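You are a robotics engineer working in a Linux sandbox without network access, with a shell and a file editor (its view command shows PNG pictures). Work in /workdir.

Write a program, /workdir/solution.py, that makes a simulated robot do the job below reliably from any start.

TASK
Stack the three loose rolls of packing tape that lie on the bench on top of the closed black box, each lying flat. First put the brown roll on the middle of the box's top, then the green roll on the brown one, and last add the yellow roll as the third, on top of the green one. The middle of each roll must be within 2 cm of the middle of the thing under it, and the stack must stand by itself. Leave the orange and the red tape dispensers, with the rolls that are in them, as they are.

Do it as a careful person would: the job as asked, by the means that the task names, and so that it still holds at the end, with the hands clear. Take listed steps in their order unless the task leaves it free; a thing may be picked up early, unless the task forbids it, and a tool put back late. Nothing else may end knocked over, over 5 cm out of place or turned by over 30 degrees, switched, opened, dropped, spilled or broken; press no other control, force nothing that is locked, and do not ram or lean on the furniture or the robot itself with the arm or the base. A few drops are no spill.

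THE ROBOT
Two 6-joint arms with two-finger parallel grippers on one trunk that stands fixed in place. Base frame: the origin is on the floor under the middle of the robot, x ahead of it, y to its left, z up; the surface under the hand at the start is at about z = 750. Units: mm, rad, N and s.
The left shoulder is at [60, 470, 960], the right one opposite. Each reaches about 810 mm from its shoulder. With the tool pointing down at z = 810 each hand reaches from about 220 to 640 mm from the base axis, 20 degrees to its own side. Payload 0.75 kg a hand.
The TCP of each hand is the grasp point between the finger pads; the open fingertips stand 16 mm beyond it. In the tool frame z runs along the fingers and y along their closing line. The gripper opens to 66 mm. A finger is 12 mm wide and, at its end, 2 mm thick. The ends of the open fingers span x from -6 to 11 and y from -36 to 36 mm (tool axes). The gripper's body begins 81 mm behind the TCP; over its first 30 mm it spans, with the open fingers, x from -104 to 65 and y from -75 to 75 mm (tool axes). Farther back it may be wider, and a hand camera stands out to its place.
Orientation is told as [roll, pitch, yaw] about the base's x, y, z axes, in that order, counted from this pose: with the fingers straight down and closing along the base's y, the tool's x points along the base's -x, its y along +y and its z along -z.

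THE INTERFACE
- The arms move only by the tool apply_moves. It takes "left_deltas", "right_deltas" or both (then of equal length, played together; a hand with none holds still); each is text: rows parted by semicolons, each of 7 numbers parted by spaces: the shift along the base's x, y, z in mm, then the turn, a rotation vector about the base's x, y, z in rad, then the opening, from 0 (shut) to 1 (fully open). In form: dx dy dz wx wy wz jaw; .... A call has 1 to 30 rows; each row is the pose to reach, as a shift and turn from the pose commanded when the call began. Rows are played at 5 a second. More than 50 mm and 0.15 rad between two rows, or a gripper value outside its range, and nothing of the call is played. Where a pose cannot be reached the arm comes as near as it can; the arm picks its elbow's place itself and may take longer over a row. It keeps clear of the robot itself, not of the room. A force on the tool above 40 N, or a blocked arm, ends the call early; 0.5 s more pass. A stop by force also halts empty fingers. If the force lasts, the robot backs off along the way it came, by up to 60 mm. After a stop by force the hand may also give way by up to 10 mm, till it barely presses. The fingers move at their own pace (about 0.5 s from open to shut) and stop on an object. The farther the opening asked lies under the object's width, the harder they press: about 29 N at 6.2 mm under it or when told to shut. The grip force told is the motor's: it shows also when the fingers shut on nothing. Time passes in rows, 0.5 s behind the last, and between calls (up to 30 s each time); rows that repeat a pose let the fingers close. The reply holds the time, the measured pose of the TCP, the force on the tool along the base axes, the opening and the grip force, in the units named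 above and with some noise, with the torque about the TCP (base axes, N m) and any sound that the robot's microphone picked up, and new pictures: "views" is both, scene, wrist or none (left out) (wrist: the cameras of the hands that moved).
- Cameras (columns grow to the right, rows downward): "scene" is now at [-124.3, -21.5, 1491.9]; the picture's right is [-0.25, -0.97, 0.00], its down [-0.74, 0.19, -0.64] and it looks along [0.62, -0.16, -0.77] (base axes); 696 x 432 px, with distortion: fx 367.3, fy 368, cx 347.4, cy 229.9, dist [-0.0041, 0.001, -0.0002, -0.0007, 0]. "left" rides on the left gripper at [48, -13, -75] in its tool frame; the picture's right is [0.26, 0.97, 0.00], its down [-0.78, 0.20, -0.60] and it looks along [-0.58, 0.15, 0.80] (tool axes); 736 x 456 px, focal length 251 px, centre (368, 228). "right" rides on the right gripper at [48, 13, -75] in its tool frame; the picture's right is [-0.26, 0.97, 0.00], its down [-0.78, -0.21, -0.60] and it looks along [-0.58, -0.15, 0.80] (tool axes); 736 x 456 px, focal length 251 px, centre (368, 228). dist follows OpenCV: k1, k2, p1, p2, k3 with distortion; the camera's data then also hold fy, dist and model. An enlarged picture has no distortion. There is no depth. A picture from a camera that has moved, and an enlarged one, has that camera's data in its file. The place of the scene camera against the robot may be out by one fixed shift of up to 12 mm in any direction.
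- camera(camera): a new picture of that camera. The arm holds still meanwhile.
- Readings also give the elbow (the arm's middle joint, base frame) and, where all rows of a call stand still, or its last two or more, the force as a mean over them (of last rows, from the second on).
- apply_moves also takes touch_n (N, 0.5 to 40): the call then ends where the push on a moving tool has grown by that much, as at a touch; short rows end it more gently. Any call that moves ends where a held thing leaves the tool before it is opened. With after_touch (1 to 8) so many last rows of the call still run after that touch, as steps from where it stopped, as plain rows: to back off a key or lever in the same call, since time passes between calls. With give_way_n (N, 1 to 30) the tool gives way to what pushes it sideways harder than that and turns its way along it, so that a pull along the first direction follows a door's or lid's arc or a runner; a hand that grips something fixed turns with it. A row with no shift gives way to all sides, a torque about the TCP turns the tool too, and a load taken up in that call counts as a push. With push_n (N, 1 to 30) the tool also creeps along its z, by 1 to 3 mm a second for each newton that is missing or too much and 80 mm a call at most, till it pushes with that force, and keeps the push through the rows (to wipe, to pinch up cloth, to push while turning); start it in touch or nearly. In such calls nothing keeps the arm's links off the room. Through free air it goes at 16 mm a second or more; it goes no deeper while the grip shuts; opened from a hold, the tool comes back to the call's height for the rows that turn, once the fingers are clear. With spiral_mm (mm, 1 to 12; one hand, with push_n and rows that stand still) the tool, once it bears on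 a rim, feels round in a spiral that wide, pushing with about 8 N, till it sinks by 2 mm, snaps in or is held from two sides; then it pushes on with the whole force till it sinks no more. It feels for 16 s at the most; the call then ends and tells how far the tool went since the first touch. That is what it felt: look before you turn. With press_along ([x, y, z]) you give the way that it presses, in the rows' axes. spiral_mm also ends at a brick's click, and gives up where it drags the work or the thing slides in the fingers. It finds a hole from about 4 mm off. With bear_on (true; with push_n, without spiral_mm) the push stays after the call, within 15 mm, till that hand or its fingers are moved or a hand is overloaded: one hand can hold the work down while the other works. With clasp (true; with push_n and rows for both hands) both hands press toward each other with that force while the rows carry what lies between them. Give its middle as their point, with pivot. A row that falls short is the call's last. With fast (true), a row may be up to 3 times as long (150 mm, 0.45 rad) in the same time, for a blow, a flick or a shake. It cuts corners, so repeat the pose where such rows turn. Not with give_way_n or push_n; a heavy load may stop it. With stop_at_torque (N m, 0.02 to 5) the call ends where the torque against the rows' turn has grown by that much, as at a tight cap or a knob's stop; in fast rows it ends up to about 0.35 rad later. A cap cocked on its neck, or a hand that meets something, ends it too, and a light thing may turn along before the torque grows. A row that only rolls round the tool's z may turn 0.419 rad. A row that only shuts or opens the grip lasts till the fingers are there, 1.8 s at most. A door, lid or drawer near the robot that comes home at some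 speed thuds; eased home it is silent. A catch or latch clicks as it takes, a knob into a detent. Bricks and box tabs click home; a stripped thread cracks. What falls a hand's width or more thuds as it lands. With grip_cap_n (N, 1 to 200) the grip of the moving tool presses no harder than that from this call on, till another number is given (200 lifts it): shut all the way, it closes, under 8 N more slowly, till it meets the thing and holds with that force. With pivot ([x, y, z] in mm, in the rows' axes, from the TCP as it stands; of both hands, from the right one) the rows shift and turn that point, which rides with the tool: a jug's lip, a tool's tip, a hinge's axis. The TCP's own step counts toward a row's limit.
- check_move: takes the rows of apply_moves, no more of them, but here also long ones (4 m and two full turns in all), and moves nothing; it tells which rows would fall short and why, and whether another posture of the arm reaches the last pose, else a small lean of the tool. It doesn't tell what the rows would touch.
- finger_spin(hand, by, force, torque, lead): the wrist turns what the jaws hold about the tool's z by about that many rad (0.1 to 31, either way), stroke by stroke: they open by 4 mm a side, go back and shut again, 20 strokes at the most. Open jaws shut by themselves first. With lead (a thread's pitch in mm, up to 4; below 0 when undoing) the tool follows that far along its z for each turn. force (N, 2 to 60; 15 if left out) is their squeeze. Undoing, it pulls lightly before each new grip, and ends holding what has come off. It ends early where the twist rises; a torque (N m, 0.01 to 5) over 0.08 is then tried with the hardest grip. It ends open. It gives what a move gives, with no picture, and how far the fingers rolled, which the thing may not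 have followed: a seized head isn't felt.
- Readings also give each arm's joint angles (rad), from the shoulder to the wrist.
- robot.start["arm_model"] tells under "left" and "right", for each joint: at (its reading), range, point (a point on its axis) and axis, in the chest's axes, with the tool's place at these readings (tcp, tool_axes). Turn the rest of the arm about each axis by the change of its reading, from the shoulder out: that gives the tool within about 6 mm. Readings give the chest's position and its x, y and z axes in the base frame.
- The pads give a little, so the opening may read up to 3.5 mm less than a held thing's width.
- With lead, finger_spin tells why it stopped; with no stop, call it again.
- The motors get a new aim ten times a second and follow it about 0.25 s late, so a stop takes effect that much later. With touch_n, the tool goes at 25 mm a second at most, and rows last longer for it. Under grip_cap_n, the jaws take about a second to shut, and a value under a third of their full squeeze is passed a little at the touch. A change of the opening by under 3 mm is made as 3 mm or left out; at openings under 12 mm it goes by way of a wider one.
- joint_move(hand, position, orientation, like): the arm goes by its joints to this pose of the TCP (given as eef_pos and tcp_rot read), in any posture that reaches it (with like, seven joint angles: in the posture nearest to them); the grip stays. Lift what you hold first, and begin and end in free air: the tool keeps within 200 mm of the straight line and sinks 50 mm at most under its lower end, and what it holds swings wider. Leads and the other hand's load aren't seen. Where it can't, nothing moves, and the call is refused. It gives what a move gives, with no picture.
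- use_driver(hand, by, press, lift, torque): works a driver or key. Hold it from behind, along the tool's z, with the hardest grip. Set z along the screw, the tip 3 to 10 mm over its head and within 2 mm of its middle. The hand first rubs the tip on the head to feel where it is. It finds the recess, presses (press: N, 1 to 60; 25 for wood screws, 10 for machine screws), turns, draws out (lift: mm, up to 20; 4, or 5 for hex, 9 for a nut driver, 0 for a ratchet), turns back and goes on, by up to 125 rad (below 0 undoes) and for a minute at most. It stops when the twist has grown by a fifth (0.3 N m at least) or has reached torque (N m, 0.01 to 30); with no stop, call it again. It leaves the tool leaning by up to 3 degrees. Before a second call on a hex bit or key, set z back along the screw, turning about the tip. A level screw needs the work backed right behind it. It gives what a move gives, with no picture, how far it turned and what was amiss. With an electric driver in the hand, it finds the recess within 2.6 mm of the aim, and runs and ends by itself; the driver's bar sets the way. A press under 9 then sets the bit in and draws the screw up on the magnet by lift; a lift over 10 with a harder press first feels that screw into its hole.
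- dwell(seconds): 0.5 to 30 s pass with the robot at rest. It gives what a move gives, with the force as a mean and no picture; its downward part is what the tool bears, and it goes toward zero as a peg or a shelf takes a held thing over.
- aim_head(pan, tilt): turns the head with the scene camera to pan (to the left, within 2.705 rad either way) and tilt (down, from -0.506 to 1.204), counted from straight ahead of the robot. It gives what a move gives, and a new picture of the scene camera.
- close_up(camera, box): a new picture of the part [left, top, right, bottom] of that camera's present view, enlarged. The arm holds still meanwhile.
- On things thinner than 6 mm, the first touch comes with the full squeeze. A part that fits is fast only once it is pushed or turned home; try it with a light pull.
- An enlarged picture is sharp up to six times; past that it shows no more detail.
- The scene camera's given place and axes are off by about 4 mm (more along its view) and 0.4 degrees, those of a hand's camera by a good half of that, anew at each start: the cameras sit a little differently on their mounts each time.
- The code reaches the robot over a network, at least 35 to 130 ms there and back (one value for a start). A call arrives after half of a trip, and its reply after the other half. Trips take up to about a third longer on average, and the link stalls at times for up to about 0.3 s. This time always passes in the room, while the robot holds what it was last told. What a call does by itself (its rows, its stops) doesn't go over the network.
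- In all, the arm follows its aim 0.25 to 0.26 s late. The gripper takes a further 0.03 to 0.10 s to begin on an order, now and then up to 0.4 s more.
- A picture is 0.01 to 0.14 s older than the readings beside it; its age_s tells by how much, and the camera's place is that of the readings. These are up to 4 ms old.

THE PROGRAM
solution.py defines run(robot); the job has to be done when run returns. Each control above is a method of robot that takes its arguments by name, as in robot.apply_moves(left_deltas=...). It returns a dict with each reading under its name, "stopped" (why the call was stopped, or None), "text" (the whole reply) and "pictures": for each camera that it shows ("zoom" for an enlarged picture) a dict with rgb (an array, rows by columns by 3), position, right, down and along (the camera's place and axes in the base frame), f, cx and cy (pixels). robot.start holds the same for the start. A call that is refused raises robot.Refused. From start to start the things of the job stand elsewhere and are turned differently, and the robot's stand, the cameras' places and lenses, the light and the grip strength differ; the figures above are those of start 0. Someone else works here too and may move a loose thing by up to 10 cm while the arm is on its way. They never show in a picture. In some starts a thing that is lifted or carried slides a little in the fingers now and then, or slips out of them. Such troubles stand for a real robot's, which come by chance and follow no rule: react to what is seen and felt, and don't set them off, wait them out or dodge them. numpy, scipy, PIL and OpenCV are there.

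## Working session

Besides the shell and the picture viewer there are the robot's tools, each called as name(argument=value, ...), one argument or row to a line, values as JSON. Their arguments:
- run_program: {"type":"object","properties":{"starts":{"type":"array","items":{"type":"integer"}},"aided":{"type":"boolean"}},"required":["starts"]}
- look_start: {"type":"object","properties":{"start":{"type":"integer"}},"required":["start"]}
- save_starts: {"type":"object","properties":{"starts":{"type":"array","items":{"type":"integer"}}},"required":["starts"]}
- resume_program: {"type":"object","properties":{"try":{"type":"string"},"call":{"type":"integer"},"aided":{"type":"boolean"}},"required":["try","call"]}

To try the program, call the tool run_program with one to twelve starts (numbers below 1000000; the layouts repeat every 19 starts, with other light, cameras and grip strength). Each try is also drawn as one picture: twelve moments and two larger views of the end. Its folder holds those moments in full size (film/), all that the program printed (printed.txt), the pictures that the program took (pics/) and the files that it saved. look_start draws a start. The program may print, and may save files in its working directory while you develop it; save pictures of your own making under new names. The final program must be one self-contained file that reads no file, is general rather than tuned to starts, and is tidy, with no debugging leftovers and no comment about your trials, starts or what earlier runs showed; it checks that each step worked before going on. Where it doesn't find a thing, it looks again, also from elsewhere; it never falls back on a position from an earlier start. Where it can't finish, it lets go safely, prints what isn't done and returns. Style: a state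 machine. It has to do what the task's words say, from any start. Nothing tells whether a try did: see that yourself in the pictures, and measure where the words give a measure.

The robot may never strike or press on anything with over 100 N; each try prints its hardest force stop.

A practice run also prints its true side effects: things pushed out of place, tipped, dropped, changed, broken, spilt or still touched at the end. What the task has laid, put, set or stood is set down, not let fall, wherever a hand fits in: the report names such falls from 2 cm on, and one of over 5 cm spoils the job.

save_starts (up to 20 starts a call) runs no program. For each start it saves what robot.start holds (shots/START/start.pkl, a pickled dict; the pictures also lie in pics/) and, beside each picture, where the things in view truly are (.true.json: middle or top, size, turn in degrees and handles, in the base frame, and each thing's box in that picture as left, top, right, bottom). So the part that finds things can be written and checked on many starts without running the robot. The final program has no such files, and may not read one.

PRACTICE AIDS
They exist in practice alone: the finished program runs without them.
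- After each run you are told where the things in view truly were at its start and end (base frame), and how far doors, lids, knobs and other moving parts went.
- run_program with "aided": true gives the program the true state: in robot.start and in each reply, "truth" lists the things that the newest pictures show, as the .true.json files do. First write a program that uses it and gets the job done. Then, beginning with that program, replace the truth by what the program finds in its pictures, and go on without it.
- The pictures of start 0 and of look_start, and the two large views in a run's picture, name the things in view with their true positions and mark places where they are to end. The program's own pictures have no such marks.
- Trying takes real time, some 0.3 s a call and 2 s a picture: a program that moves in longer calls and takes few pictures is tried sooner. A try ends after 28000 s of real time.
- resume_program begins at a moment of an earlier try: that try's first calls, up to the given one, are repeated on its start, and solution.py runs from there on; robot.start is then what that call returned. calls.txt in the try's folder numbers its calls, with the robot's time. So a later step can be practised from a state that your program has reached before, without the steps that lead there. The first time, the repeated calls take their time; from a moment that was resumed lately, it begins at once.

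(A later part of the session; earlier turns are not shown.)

View /workdir/pics/m0.png

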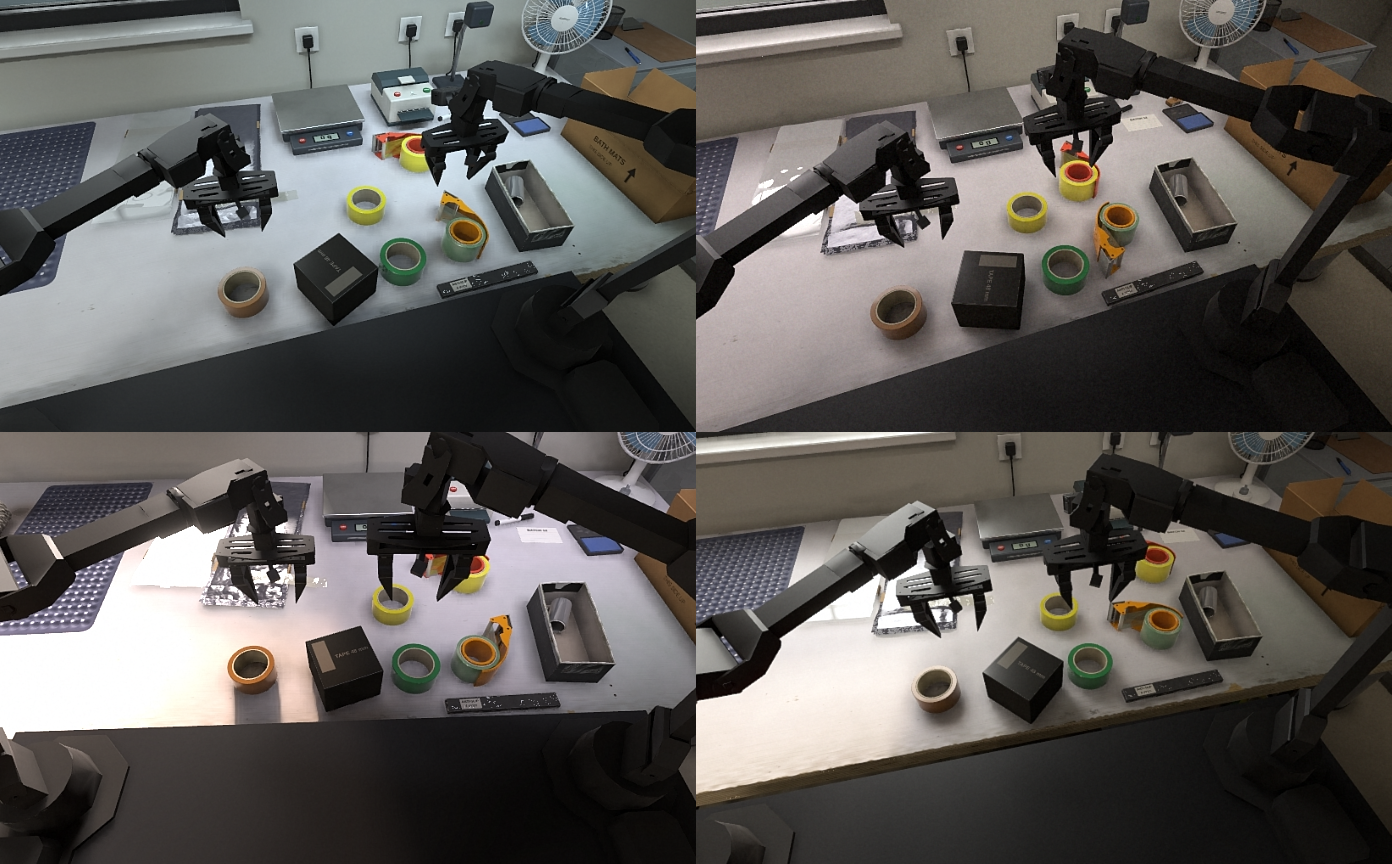

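View /workdir/pics/m4.png

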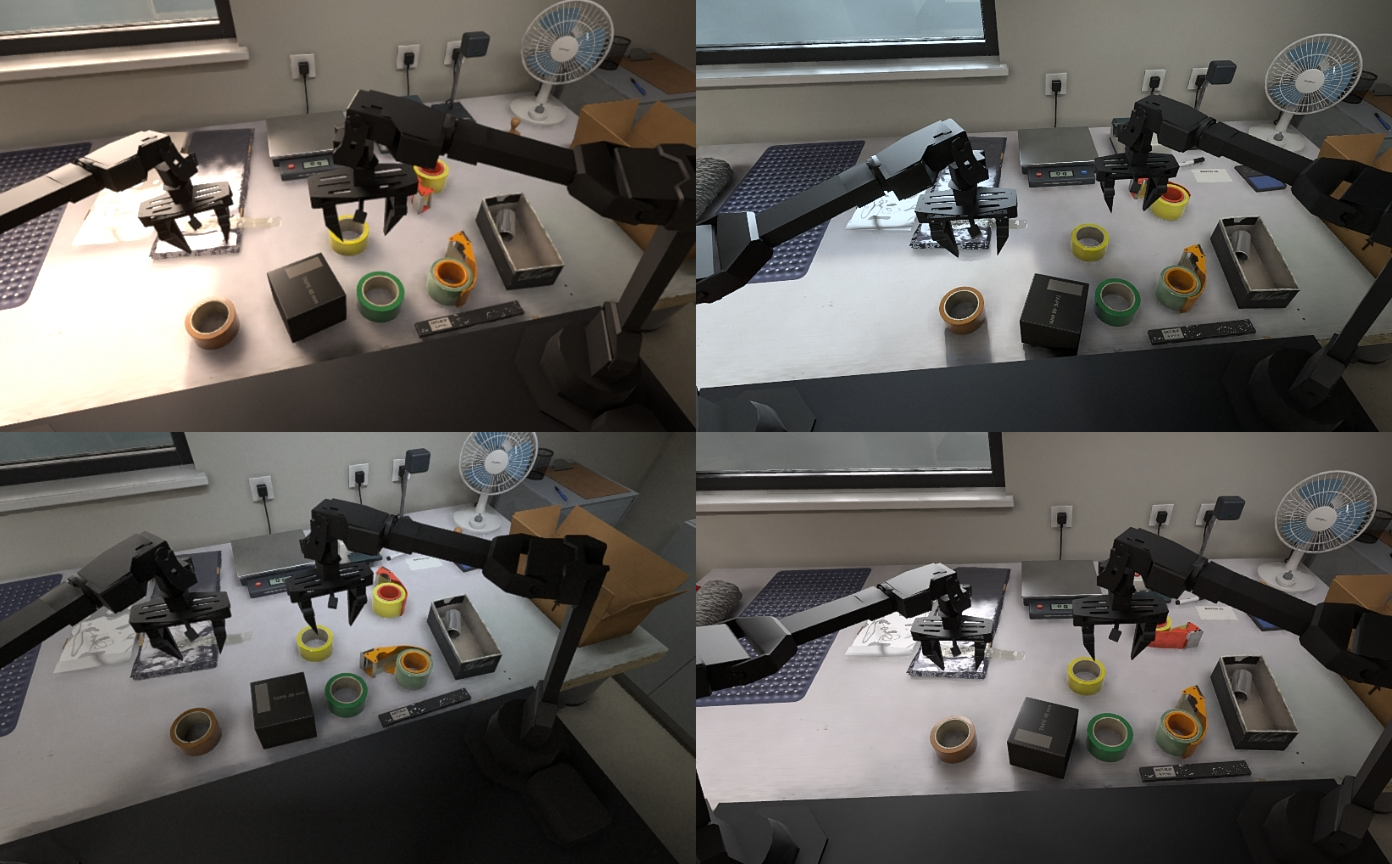

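View /workdir/pics/m8.png

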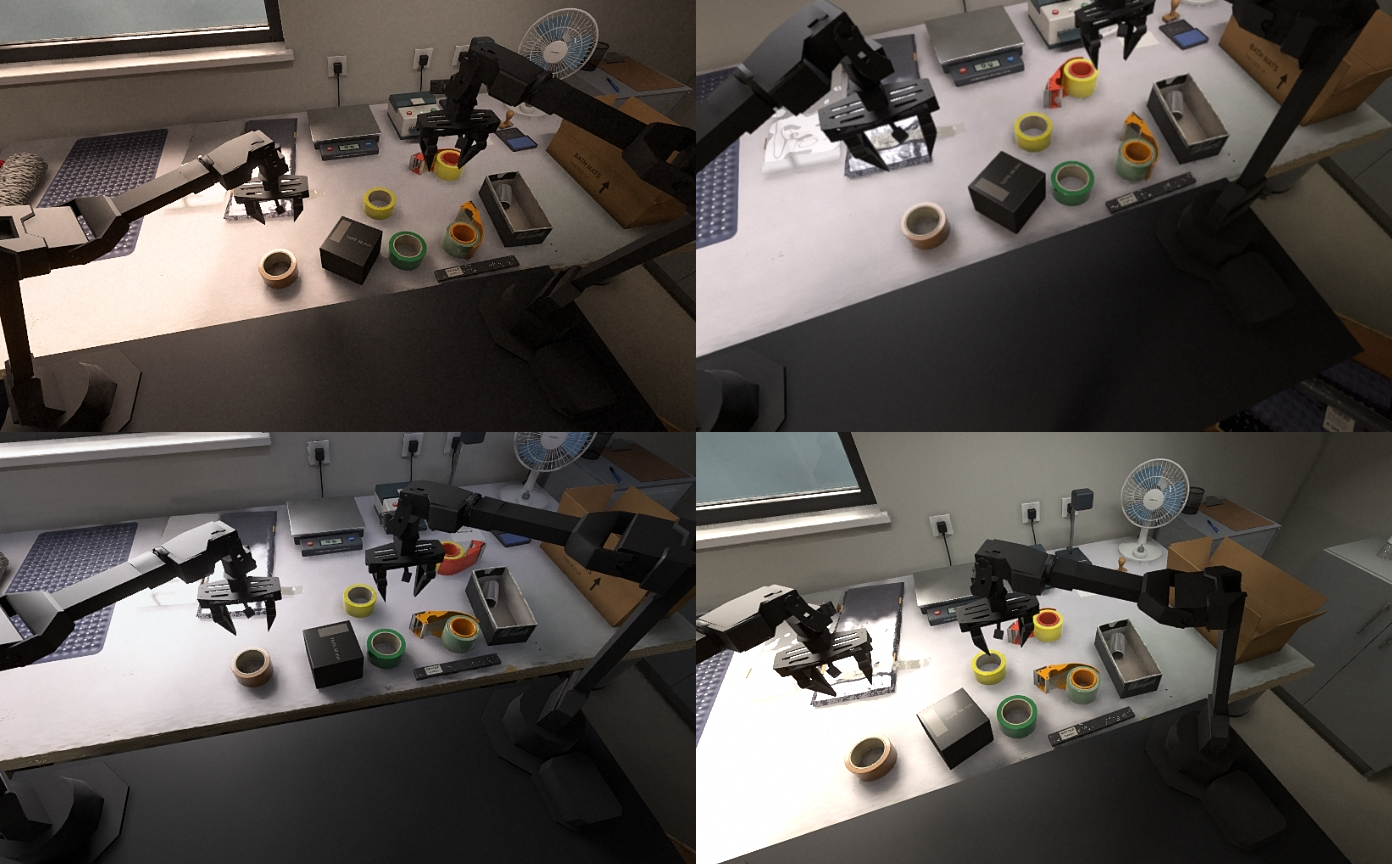

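View /workdir/pics/m12.png

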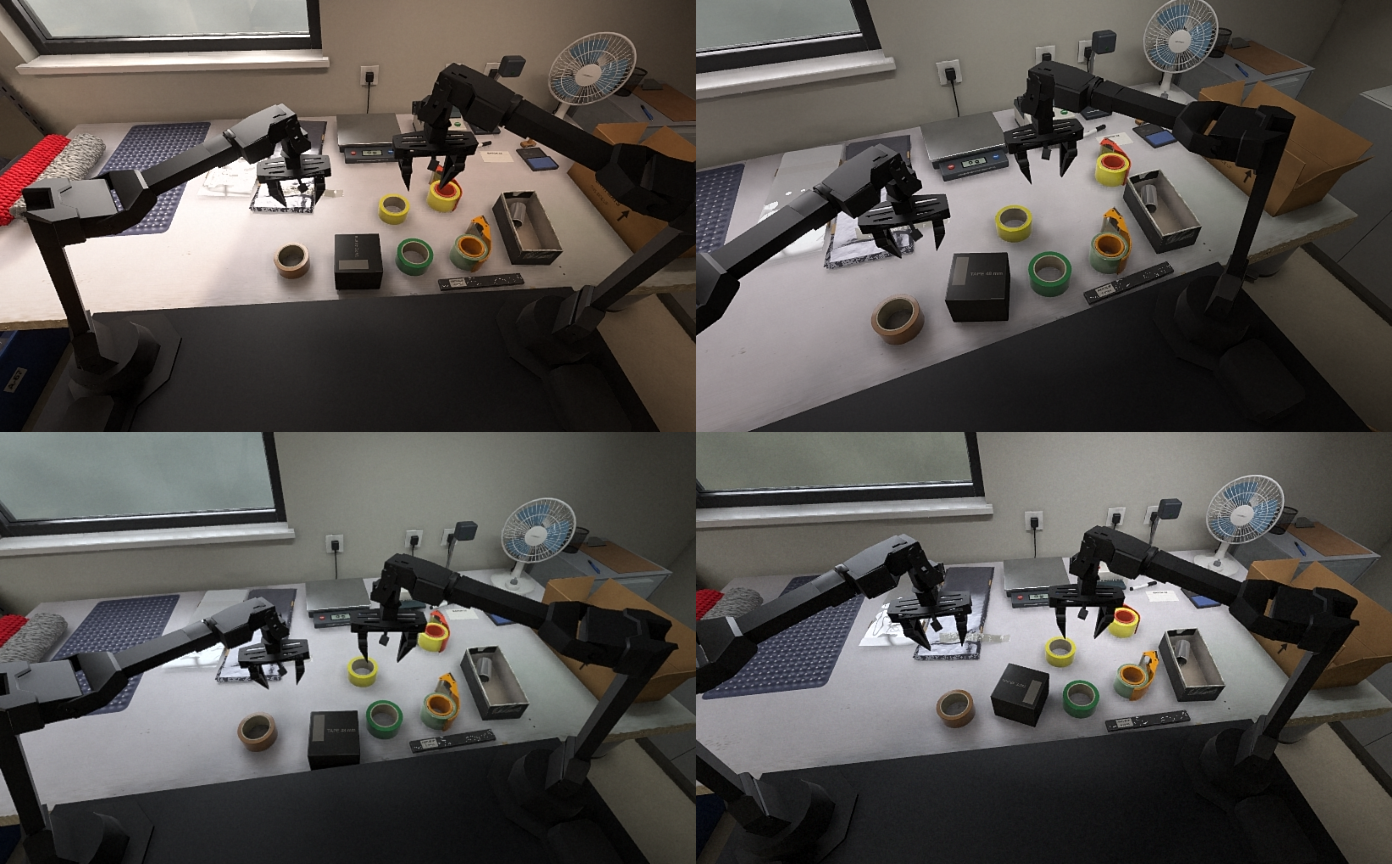

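View /workdir/pics/m16.png

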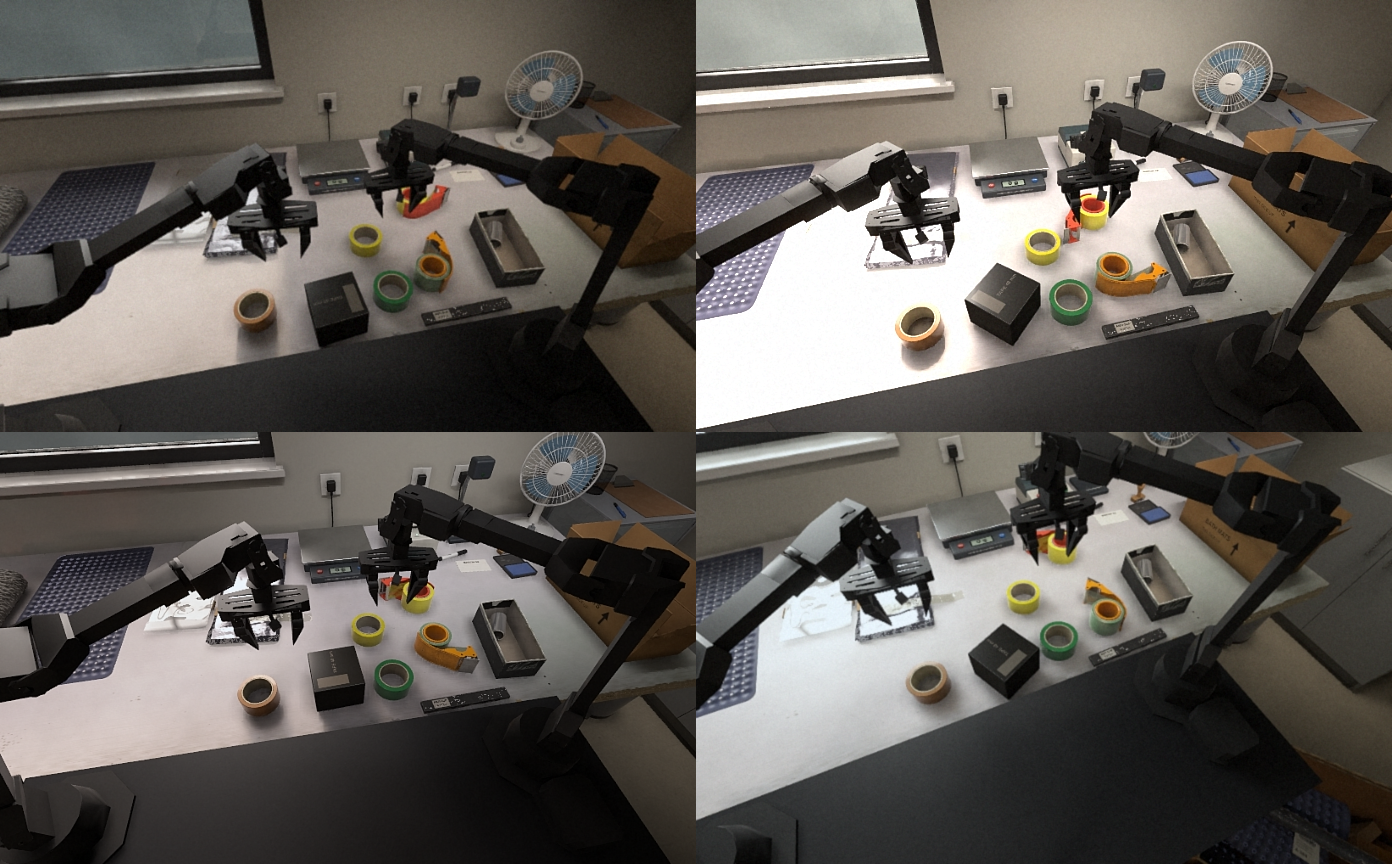

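```bash
cd /workdir; cat > solution.py <<'EOF'
import numpy as np, pickle
from scipy.spatial.transform import Rotation as Rot
LOG=[]
def run(robot):
    st={'r':robot.start}
    def call(name,**k):
        r=getattr(robot,name)(**k); LOG.append((name,k,r)); 
        if 'left_eef_pos' in r: st['r']=r
        print('---',len(LOG),name,{a:(b if len(str(b))<80 else str(b)[-60:]) for a,b in k.items()}); print(r['text']); return r
    def move(hand,pos,rpy,jaw,**k):
        r=st['r']; p=np.array(r[hand+'_eef_pos']); R=Rot.from_euler('xyz',r[hand+'_tcp_rot'])
        d=np.array(pos)-p; w=(Rot.from_euler('xyz',rpy)*R.inv()).as_rotvec()
        n=int(max(1,np.ceil(np.linalg.norm(d)/30),np.ceil(np.linalg.norm(w)/.12)))
        rows=[list(d*(i+1)/n)+list(w*(i+1)/n)+[jaw] for i in range(n)]
        return call('apply_moves',**{hand+'_deltas':';'.join(' '.join('%.4f'%v for v in x) for x in rows)},**k)
    def rel(hand,d,jaw,n=1,**k):
        rows=[list(np.array(d)*(i+1)/n)+[0,0,0,jaw] for i in range(n)]
        return call('apply_moves',**{hand+'_deltas':';'.join(' '.join('%.4f'%v for v in x) for x in rows)},**k)
    def zoom(p,half):
        c=call('camera',camera='scene')['pictures']['scene'] if 'c' not in st else st['c']
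        st['c']=c
        d=np.array(p)-c['position']; z=d@c['along']; u=c['cx']+c['f']*(d@c['right'])/z; v=c['cy']+c['f']*(d@c['down'])/z
        h=half*c['f']/z
        return call('close_up',camera='scene',box=[int(u-h*1.6),int(v-h),int(u+h*1.6),int(v+h)])
    try:
        print(robot.start['truth'])
        T=robot.start['truth']
        move('left',[330,330,1050],[0,0,0],1); move('right',[330,-480,1080],[0,0,0],1)
        call('aim_head',pan=-0.15,tilt=0.92)
        zoom([380,-80,780],220)
        zoom([340,90,780],90)
        move('left',[340,90+45,900],[0,0,0],1,views='wrist')
        move('left',[340,90+45,840],[0,0,0],.7,views='wrist')
        zoom([340,90,820],110)
        move('left',[340,90+45,783],[0,0,0],.7,views='wrist')
        zoom([340,90,820],110)
        rel('left',[0,0,0],0,views='wrist')
        zoom([340,90,820],110)
        rel('left',[0,0,120],0,n=4,views='wrist')
        zoom([340,90,920],110)
        move('left',[307,-114+45,905],[0,0,0],0,views='wrist')
        zoom([307,-114,880],110)
        rel('left',[0,0,-40],0,n=8,touch_n=4,views='wrist')
        zoom([307,-114,880],110)
        rel('left',[0,0,0],.55,views='wrist')
        rel('left',[0,0,70],.55,n=3,views='wrist')
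        zoom([307,-114,880],110)
    finally:
        pickle.dump((robot.start,LOG),open('log.pkl','wb'))
EOF
```

```text
(no output)
```

run_program(
  starts=[0],
  aided=true,
)

```text
start 0: the program ran to its end; ended at 20 s after 22 calls; force stops 0; side effects: tape roll was let fall 3 cm into its place; picture: runs/002_start0/film.png
truly, at the start (base frame, mm): tape roll middle [340.0, 90.0, 774.0], turned -90.0 degrees; tape box middle [307.0, -114.0, 800.0], turned 27.0 degrees; tape roll middle [330.0, -280.0, 774.0], turned -90.0 degrees; tape roll middle [530.0, -250.0, 774.0], turned -90.0 degrees; tape dispenser middle [390.0, -448.0, 783.0], turned -60.0 degrees; tape dispenser middle [716.0, -430.0, 783.0], turned -2.0 degrees; green tape roll middle [348.0, -445.0, 784.0], turned to -0.0 degrees (shut 0.0, open 360.0); anti-slip strip pack middle [242.0, -465.0, 757.0], turned -88.0 degrees; used tape strip middle [642.0, 46.0, 768.0], its own corners [[663.0, -79.0, 750.0], [658.0, 172.0, 791.0], [620.0, 171.0, 777.0], [625.0, -80.0, 750.0]], 100% lying open; shoe box middle [412.0, -657.0, 790.0], turned -90.0 degrees; stretch film roll middle [475.0, -669.0, 776.0], turned -120.0 degrees; yellow tape roll middle [692.0, -462.0, 784.0], turned to -0.0 degrees (shut 0.0, open 360.0)
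truly, at the end (base frame, mm): tape roll middle [309.0, -108.0, 874.0], turned -95.0 degrees; tape box middle [307.0, -114.0, 800.0], turned 27.0 degrees; tape roll middle [330.0, -280.0, 774.0], turned -90.0 degrees; tape roll middle [530.0, -250.0, 774.0], turned -90.0 degrees; tape dispenser middle [390.0, -448.0, 783.0], turned -60.0 degrees; tape dispenser middle [716.0, -430.0, 783.0], turned -2.0 degrees; green tape roll middle [348.0, -445.0, 784.0], turned to -0.0 degrees (shut 0.0, open 360.0); anti-slip strip pack middle [242.0, -465.0, 757.0], turned -88.0 degrees; shoe box middle [412.0, -657.0, 790.0], turned -90.0 degrees; used tape strip middle [642.0, 46.0, 768.0], its own corners [[663.0, -79.0, 750.0], [658.0, 172.0, 791.0], [620.0, 171.0, 777.0], [625.0, -80.0, 750.0]], 100% lying open; stretch film roll middle [475.0, -669.0, 776.0], turned -120.0 degrees
truly, parts that move: green tape roll turns from 0 (shut) to 360 (open) degrees: -0 at the start, -0 to -0 on the way, -0 at the end; yellow tape roll turns from 0 (shut) to 360 (open) degrees: -0 at the start, -0 to -0 on the way, -0 at the end
f: [4.189, -1.92]
chest position: [0.1, 0.1, 960.2]
chest axes: [[1.0, 0.0, 0.0], [0.0, 1.0, 0.0], [0.0, 0.0, 1.0]]
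head pan, tilt: [-0.15, 0.922]
stopped in row 3 (left hand): the force on the tool changed by as much as was asked; the commanded pose now lies on the row's line, as far along as the tool got
--- 19 close_up {'camera': 'scene', 'box': [279, 183, 450, 291]}
4.03 times; it has an f, cx and cy of its own
--- 20 apply_moves {'left_deltas': '0.0000 0.0000 0.0000 0.0000 0.0000 0.0000 0.5500', 'views': 'wrist'}
time_s: 19.2
left_eef_pos: [311.9, -64.0, 919.5]
left_tcp_rot: [-0.025, -0.024, 0.0]
left_ft_force: [0.4, -1.2, 0.6]
left_mean force: [-0.32, 0.83, 0.14]
left_torque: [0.17, 0.04, -0.04]
left_opening: 36.7
left_grasp_force: 0.1
left_joint angles: [1.134, 1.077, 0.0, 0.26, -0.01, 1.773, 1.129]
left_elbow: [183.9, 204.9, 1050.1]
right_eef_pos: [331.4, -477.5, 1076.2]
right_tcp_rot: [0.002, 0.011, -0.002]
right_ft_force: [2.5, -0.9, 1.7]
right_mean force: [3.2, -0.96, 2.75]
right_torque: [0.1, 0.2, 0.03]
right_opening: 66.0
right_grasp_force: 0.0
right_joint angles: [-0.03, -0.281, 0.0, 1.815, 0.002, 1.62, -0.03]
right_elbow: [34.0, -468.9, 1265.1]
left joints allow a turn about the tool's z of: [0.0, -0.349]
chest position: [0.1, 0.1, 960.2]
chest axes: [[1.0, 0.0, 0.0], [0.0, 1.0, 0.0], [0.0, 0.0, 1.0]]
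head pan, tilt: [-0.15, 0.922]
--- 21 apply_moves {'left_deltas': '000 0.5500;0.0000 0.0000 70.0000 0.0000 0.0000 0.0000 0.5500', 'views': 'wrist'}
time_s: 20.1
left_eef_pos: [312.0, -63.7, 919.5]
left_tcp_rot: [-0.021, -0.026, 0.0]
left_ft_force: [-0.7, 0.8, -0.8]
left_torque: [-0.46, -0.06, -0.04]
left_opening: 36.7
left_grasp_force: 0.0
left_joint angles: [1.134, 1.077, 0.0, 0.26, -0.014, 1.775, 1.129]
left_elbow: [183.9, 204.9, 1050.1]
left hand out of reach, approached as far as the arm can: row 1 (row 1: the arm is stretched; short by 18.0 mm and 0.0 rad)
right_eef_pos: [331.4, -477.5, 1076.1]
right_tcp_rot: [0.002, 0.011, -0.002]
right_ft_force: [2.5, 0.3, 3.6]
right_torque: [0.08, 0.21, -0.01]
right_opening: 66.0
right_grasp_force: 0.1
right_joint angles: [-0.03, -0.281, 0.0, 1.815, 0.002, 1.618, -0.03]
right_elbow: [34.0, -468.9, 1265.1]
left joints allow a turn about the tool's z of: [4.189, -1.92]
chest position: [0.1, 0.1, 960.2]
chest axes: [[1.0, 0.0, 0.0], [0.0, 1.0, 0.0], [0.0, 0.0, 1.0]]
head pan, tilt: [-0.15, 0.922]
--- 22 close_up {'camera': 'scene', 'box': [279, 183, 450, 291]}
4.03 times; it has an f, cx and cy of its own
```

```bash
cd /workdir; ls runs/002_start0 runs/002_start0/pics; grep -v -E "^(right_|chest|head|left_elbow|left_torque)" runs/002_start0/printed.txt | cut -c1-400 | tail -n +2
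```

```text
runs/002_start0:
calls.txt
film
film.png
log.pkl
pics
printed.txt
solution.py

runs/002_start0/pics:
000_left.json
000_left.png
000_right.json
000_right.png
000_scene.json
000_scene.png
003_scene.json
003_scene.png
004_scene.json
004_scene.png
005_zoom.json
005_zoom.png
006_zoom.json
006_zoom.png
007_left.json
007_left.png
008_left.json
008_left.png
009_zoom.json
009_zoom.png
010_left.json
010_left.png
012_zoom.json
012_zoom.png
013_left.json
013_left.png
014_zoom.json
014_zoom.png
015_left.json
015_left.png
016_zoom.json
016_zoom.png
017_left.json
017_left.png
019_zoom.json
019_zoom.png
020_left.json
020_left.png
021_zoom.json
021_zoom.png
022_left.json
022_left.png
023_left.json
023_left.png
024_zoom.json
024_zoom.png
--- 1 apply_moves {'left_deltas': '0000;-20.5000 280.3000 71.8000 -0.0110 -0.0090 0.0000 1.0000'}
time_s: 2.6
left_eef_pos: [335.4, 326.0, 1051.8]
left_tcp_rot: [-0.004, 0.003, -0.002]
left_ft_force: [11.2, -7.1, 2.5]
left_opening: 66.0
left_grasp_force: 0.1
left_joint angles: [0.478, -0.159, 0.0, 1.777, 0.005, 1.527, 0.476]
left joints allow a turn about the tool's z of: [3.491, -2.443]
--- 2 apply_moves {'right_deltas': '000;-14.8000 -116.0000 64.5000 0.0020 -0.0070 -0.0020 1.0000'}
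time_s: 4.3
left_eef_pos: [334.8, 327.0, 1051.5]
left_tcp_rot: [-0.004, 0.005, 0.0]
left_ft_force: [9.6, -5.6, 1.9]
left_opening: 66.0
left_grasp_force: 0.0
left_joint angles: [0.476, -0.161, 0.0, 1.778, 0.007, 1.527, 0.475]
right joints allow a turn about the tool's z of: [2.967, -2.967]
--- 3 aim_head {'pan': -0.15, 'tilt': 0.92}
time_s: 5.4
left_eef_pos: [334.5, 327.3, 1051.5]
left_tcp_rot: [-0.003, 0.007, 0.0]
left_ft_force: [9.0, -6.3, 0.0]
left_opening: 66.0
left_grasp_force: 0.0
left_joint angles: [0.475, -0.161, 0.0, 1.778, 0.007, 1.529, 0.475]
--- 4 camera {'camera': 'scene'}
taken
--- 5 close_up {'camera': 'scene', 'box': [195, 146, 492, 331]}
2.34 times; it has an f, cx and cy of its own
--- 6 close_up {'camera': 'scene', 'box': [208, 222, 335, 302]}
5.43 times; it has an f, cx and cy of its own
--- 7 apply_moves {'left_deltas': '000;5.5000 -192.3000 -151.5000 0.0030 -0.0070 -0.0000 1.0000', 'views': 'wrist'}
time_s: 8.2
left_eef_pos: [333.1, 143.3, 905.4]
left_tcp_rot: [-0.005, -0.005, 0.002]
left_ft_force: [-7.1, 10.0, 0.0]
left_opening: 66.0
left_grasp_force: 0.0
left_joint angles: [0.874, 0.316, 0.0, 1.67, 0.0, 1.148, 0.874]
left joints allow a turn about the tool's z of: [3.84, -2.094]
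--- 8 apply_moves {'left_deltas': ' 0.7000;6.9000 -8.3000 -65.4000 0.0050 0.0050 -0.0020 0.7000', 'views': 'wrist'}
time_s: 9.5
left_eef_pos: [342.1, 130.8, 844.9]
left_tcp_rot: [-0.01, -0.014, 0.002]
left_ft_force: [1.4, -2.1, 5.1]
left_opening: 46.0
left_grasp_force: 0.1
left_joint angles: [0.878, 0.449, 0.0, 1.684, -0.003, 0.991, 0.881]
left joints allow a turn about the tool's z of: [3.84, -2.094]
--- 9 close_up {'camera': 'scene', 'box': [188, 202, 349, 303]}
4.31 times; it has an f, cx and cy of its own
--- 10 apply_moves {'left_deltas': ' 0.7000;-2.1000 4.2000 -61.9000 0.0100 0.0140 -0.0019 0.7000', 'views': 'wrist'}
time_s: 10.8
left_eef_pos: [338.9, 134.9, 782.8]
left_tcp_rot: [0.004, 0.004, -0.009]
left_ft_force: [1.8, -2.8, 5.1]
left_opening: 46.0
left_grasp_force: 0.0
left_joint angles: [0.876, 0.569, 0.0, 1.723, 0.0, 0.855, 0.867]
left joints allow a turn about the tool's z of: [3.84, -2.094]
--- 11 close_up {'camera': 'scene', 'box': [188, 202, 349, 303]}
4.31 times; it has an f, cx and cy of its own
--- 12 apply_moves {'left_deltas': '0.0000 0.0000 0.0000 0.0000 0.0000 0.0000 0.0000', 'views': 'wrist'}
time_s: 11.9
left_eef_pos: [339.6, 135.0, 782.1]
left_tcp_rot: [0.002, 0.0, -0.007]
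left_ft_force: [4.9, -5.7, 9.5]
left_mean force: [2.78, -3.24, 7.57]
left_opening: 14.8
left_grasp_force: 28.7
left_joint angles: [0.876, 0.571, 0.0, 1.724, 0.0, 0.85, 0.869]
left joints allow a turn about the tool's z of: [3.84, -2.094]
--- 13 close_up {'camera': 'scene', 'box': [188, 202, 349, 303]}
4.31 times; it has an f, cx and cy of its own
--- 14 apply_moves {'left_deltas': '00 0.0000;0.0000 0.0000 120.0000 0.0000 0.0000 0.0000 0.0000', 'views': 'wrist'}
time_s: 13.5
left_eef_pos: [336.1, 140.1, 877.1]
left_tcp_rot: [0.037, 0.03, -0.004]
left_ft_force: [-0.7, -0.2, -9.5]
left_opening: 14.8
left_grasp_force: 29.4
left_joint angles: [0.874, 0.401, 0.0, 1.639, 0.0, 1.147, 0.869]
left joints allow a turn about the tool's z of: [3.84, -2.094]
--- 15 close_up {'camera': 'scene', 'box': [170, 168, 350, 280]}
3.87 times; it has an f, cx and cy of its own
--- 16 apply_moves {'left_deltas': '000;-29.1000 -209.1000 27.9000 -0.0371 -0.0299 0.0046 0.0000', 'views': 'wrist'}
time_s: 15.9
left_eef_pos: [312.0, -63.9, 917.7]
left_tcp_rot: [-0.021, -0.022, -0.002]
left_ft_force: [-4.9, 12.2, -1.8]
left_opening: 14.8
left_grasp_force: 28.7
left_joint angles: [1.133, 1.075, 0.0, 0.272, -0.01, 1.766, 1.129]
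left hand out of reach, approached as far as the arm can: row 8 (row 8: the arm is stretched; short by 9.0 mm and 0.0 rad)
left joints allow a turn about the tool's z of: [4.189, -1.92]
--- 17 close_up {'camera': 'scene', 'box': [279, 183, 450, 291]}
4.03 times; it has an f, cx and cy of its own
--- 18 apply_moves {'left_deltas': '00 0.0000;0.0000 0.0000 -40.0000 0.0000 0.0000 0.0000 0.0000', 'touch_n': 4, 'views': 'wrist'}
time_s: 17.2
left_eef_pos: [311.9, -63.9, 919.2]
left_tcp_rot: [-0.023, -0.023, 0.0]
left_ft_force: [-3.5, 10.2, -2.2]
left_opening: 14.8
left_grasp_force: 28.3
left_joint angles: [1.134, 1.077, 0.0, 0.26, -0.01, 1.773, 1.129]
left joints allow a turn about the tool's z of: [4.189, -1.92]
stopped in row 3 (left hand): the force on the tool changed by as much as was asked; the commanded pose now lies on the row's line, as far along as the tool got
--- 19 close_up {'camera': 'scene', 'box': [279, 183, 450, 291]}
4.03 times; it has an f, cx and cy of its own
--- 20 apply_moves {'left_deltas': '0.0000 0.0000 0.0000 0.0000 0.0000 0.0000 0.5500', 'views': 'wrist'}
time_s: 19.2
left_eef_pos: [311.9, -64.0, 919.5]
left_tcp_rot: [-0.025, -0.024, 0.0]
left_ft_force: [0.4, -1.2, 0.6]
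left_mean force: [-0.32, 0.83, 0.14]
left_opening: 36.7
left_grasp_force: 0.1
left_joint angles: [1.134, 1.077, 0.0, 0.26, -0.01, 1.773, 1.129]
left joints allow a turn about the tool's z of: [0.0, -0.349]
--- 21 apply_moves {'left_deltas': '000 0.5500;0.0000 0.0000 70.0000 0.0000 0.0000 0.0000 0.5500', 'views': 'wrist'}
time_s: 20.1
left_eef_pos: [312.0, -63.7, 919.5]
left_tcp_rot: [-0.021, -0.026, 0.0]
left_ft_force: [-0.7, 0.8, -0.8]
left_opening: 36.7
left_grasp_force: 0.0
left_joint angles: [1.134, 1.077, 0.0, 0.26, -0.014, 1.775, 1.129]
left hand out of reach, approached as far as the arm can: row 1 (row 1: the arm is stretched; short by 18.0 mm and 0.0 rad)
left joints allow a turn about the tool's z of: [4.189, -1.92]
--- 22 close_up {'camera': 'scene', 'box': [279, 183, 450, 291]}
4.03 times; it has an f, cx and cy of its own
```

View /workdir/runs/002_start0/film.png

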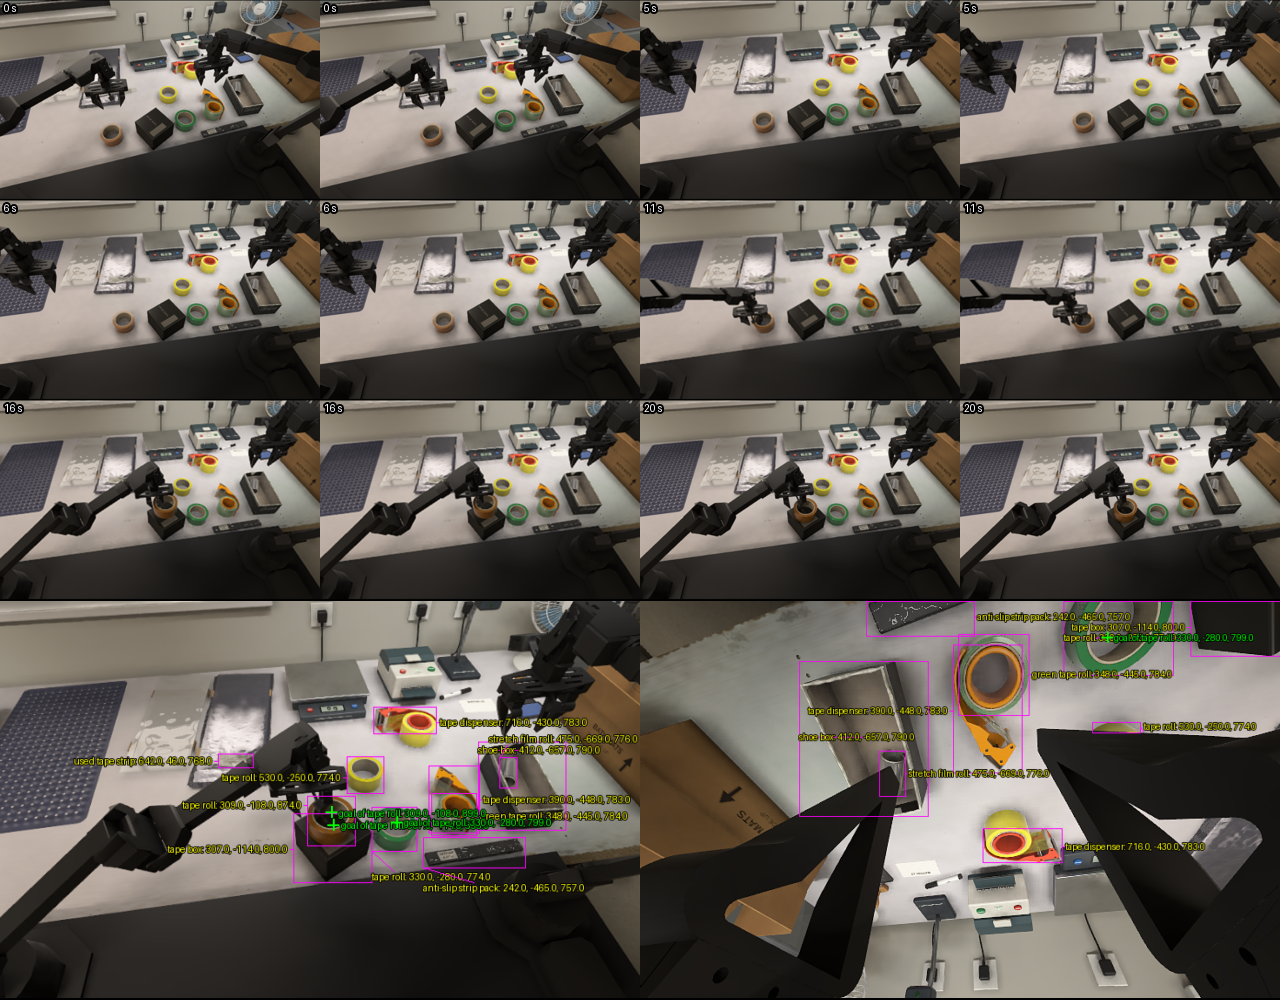

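```bash
cd /workdir; cat > mont.py <<'EOF'
import sys
from PIL import Image, ImageDraw
def mont(files,out,cols=2,w=None):
    ims=[Image.open(f).convert('RGB') if isinstance(f,str) else Image.fromarray(f) for f in files]
    W=w or max(i.width for i in ims)
    ims=[i.resize((W,int(i.height*W/i.width))) if w else i for i in ims]
    H=max(i.height for i in ims)
    M=Image.new('RGB',(W*cols,H*((len(ims)+cols-1)//cols)))
    for k,i in enumerate(ims):
        M.paste(i,(W*(k%cols),H*(k//cols)))
        if isinstance(files[k],str): ImageDraw.Draw(M).text((W*(k%cols)+3,H*(k//cols)+3),files[k][-34:],fill=(255,0,255))
    M.save(out)
if __name__=='__main__':
    mont(sys.argv[3:],sys.argv[1],int(sys.argv[2]))
EOF
cd runs/002_start0/pics; python3 ../../../mont.py /workdir/pics/a.png 2 005_zoom.png 006_zoom.png 009_zoom.png 014_zoom.png 016_zoom.png 019_zoom.png;  python3 ../../../mont.py /workdir/pics/b.png 2 007_left.png 008_left.png 010_left.png 013_left.png 015_left.png 017_left.png; cat 005_zoom.json; cat ../calls.txt | cut -c1-150 | head -5
```

```text
{"position": [-125.6, -12.3, 1487.9], "right": [-0.1491, -0.9888, 0.0], "down": [-0.7873, 0.1187, -0.605], "along": [0.5982, -0.0902, -0.7962], "f": 859.9, "cx": 356.6, "cy": 196.8, "age_s": 0.114}1 2.6 s apply_moves
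2 4.3 s apply_moves
3 5.4 s aim_head
4 5.6 s camera
5 5.7 s close_up
```

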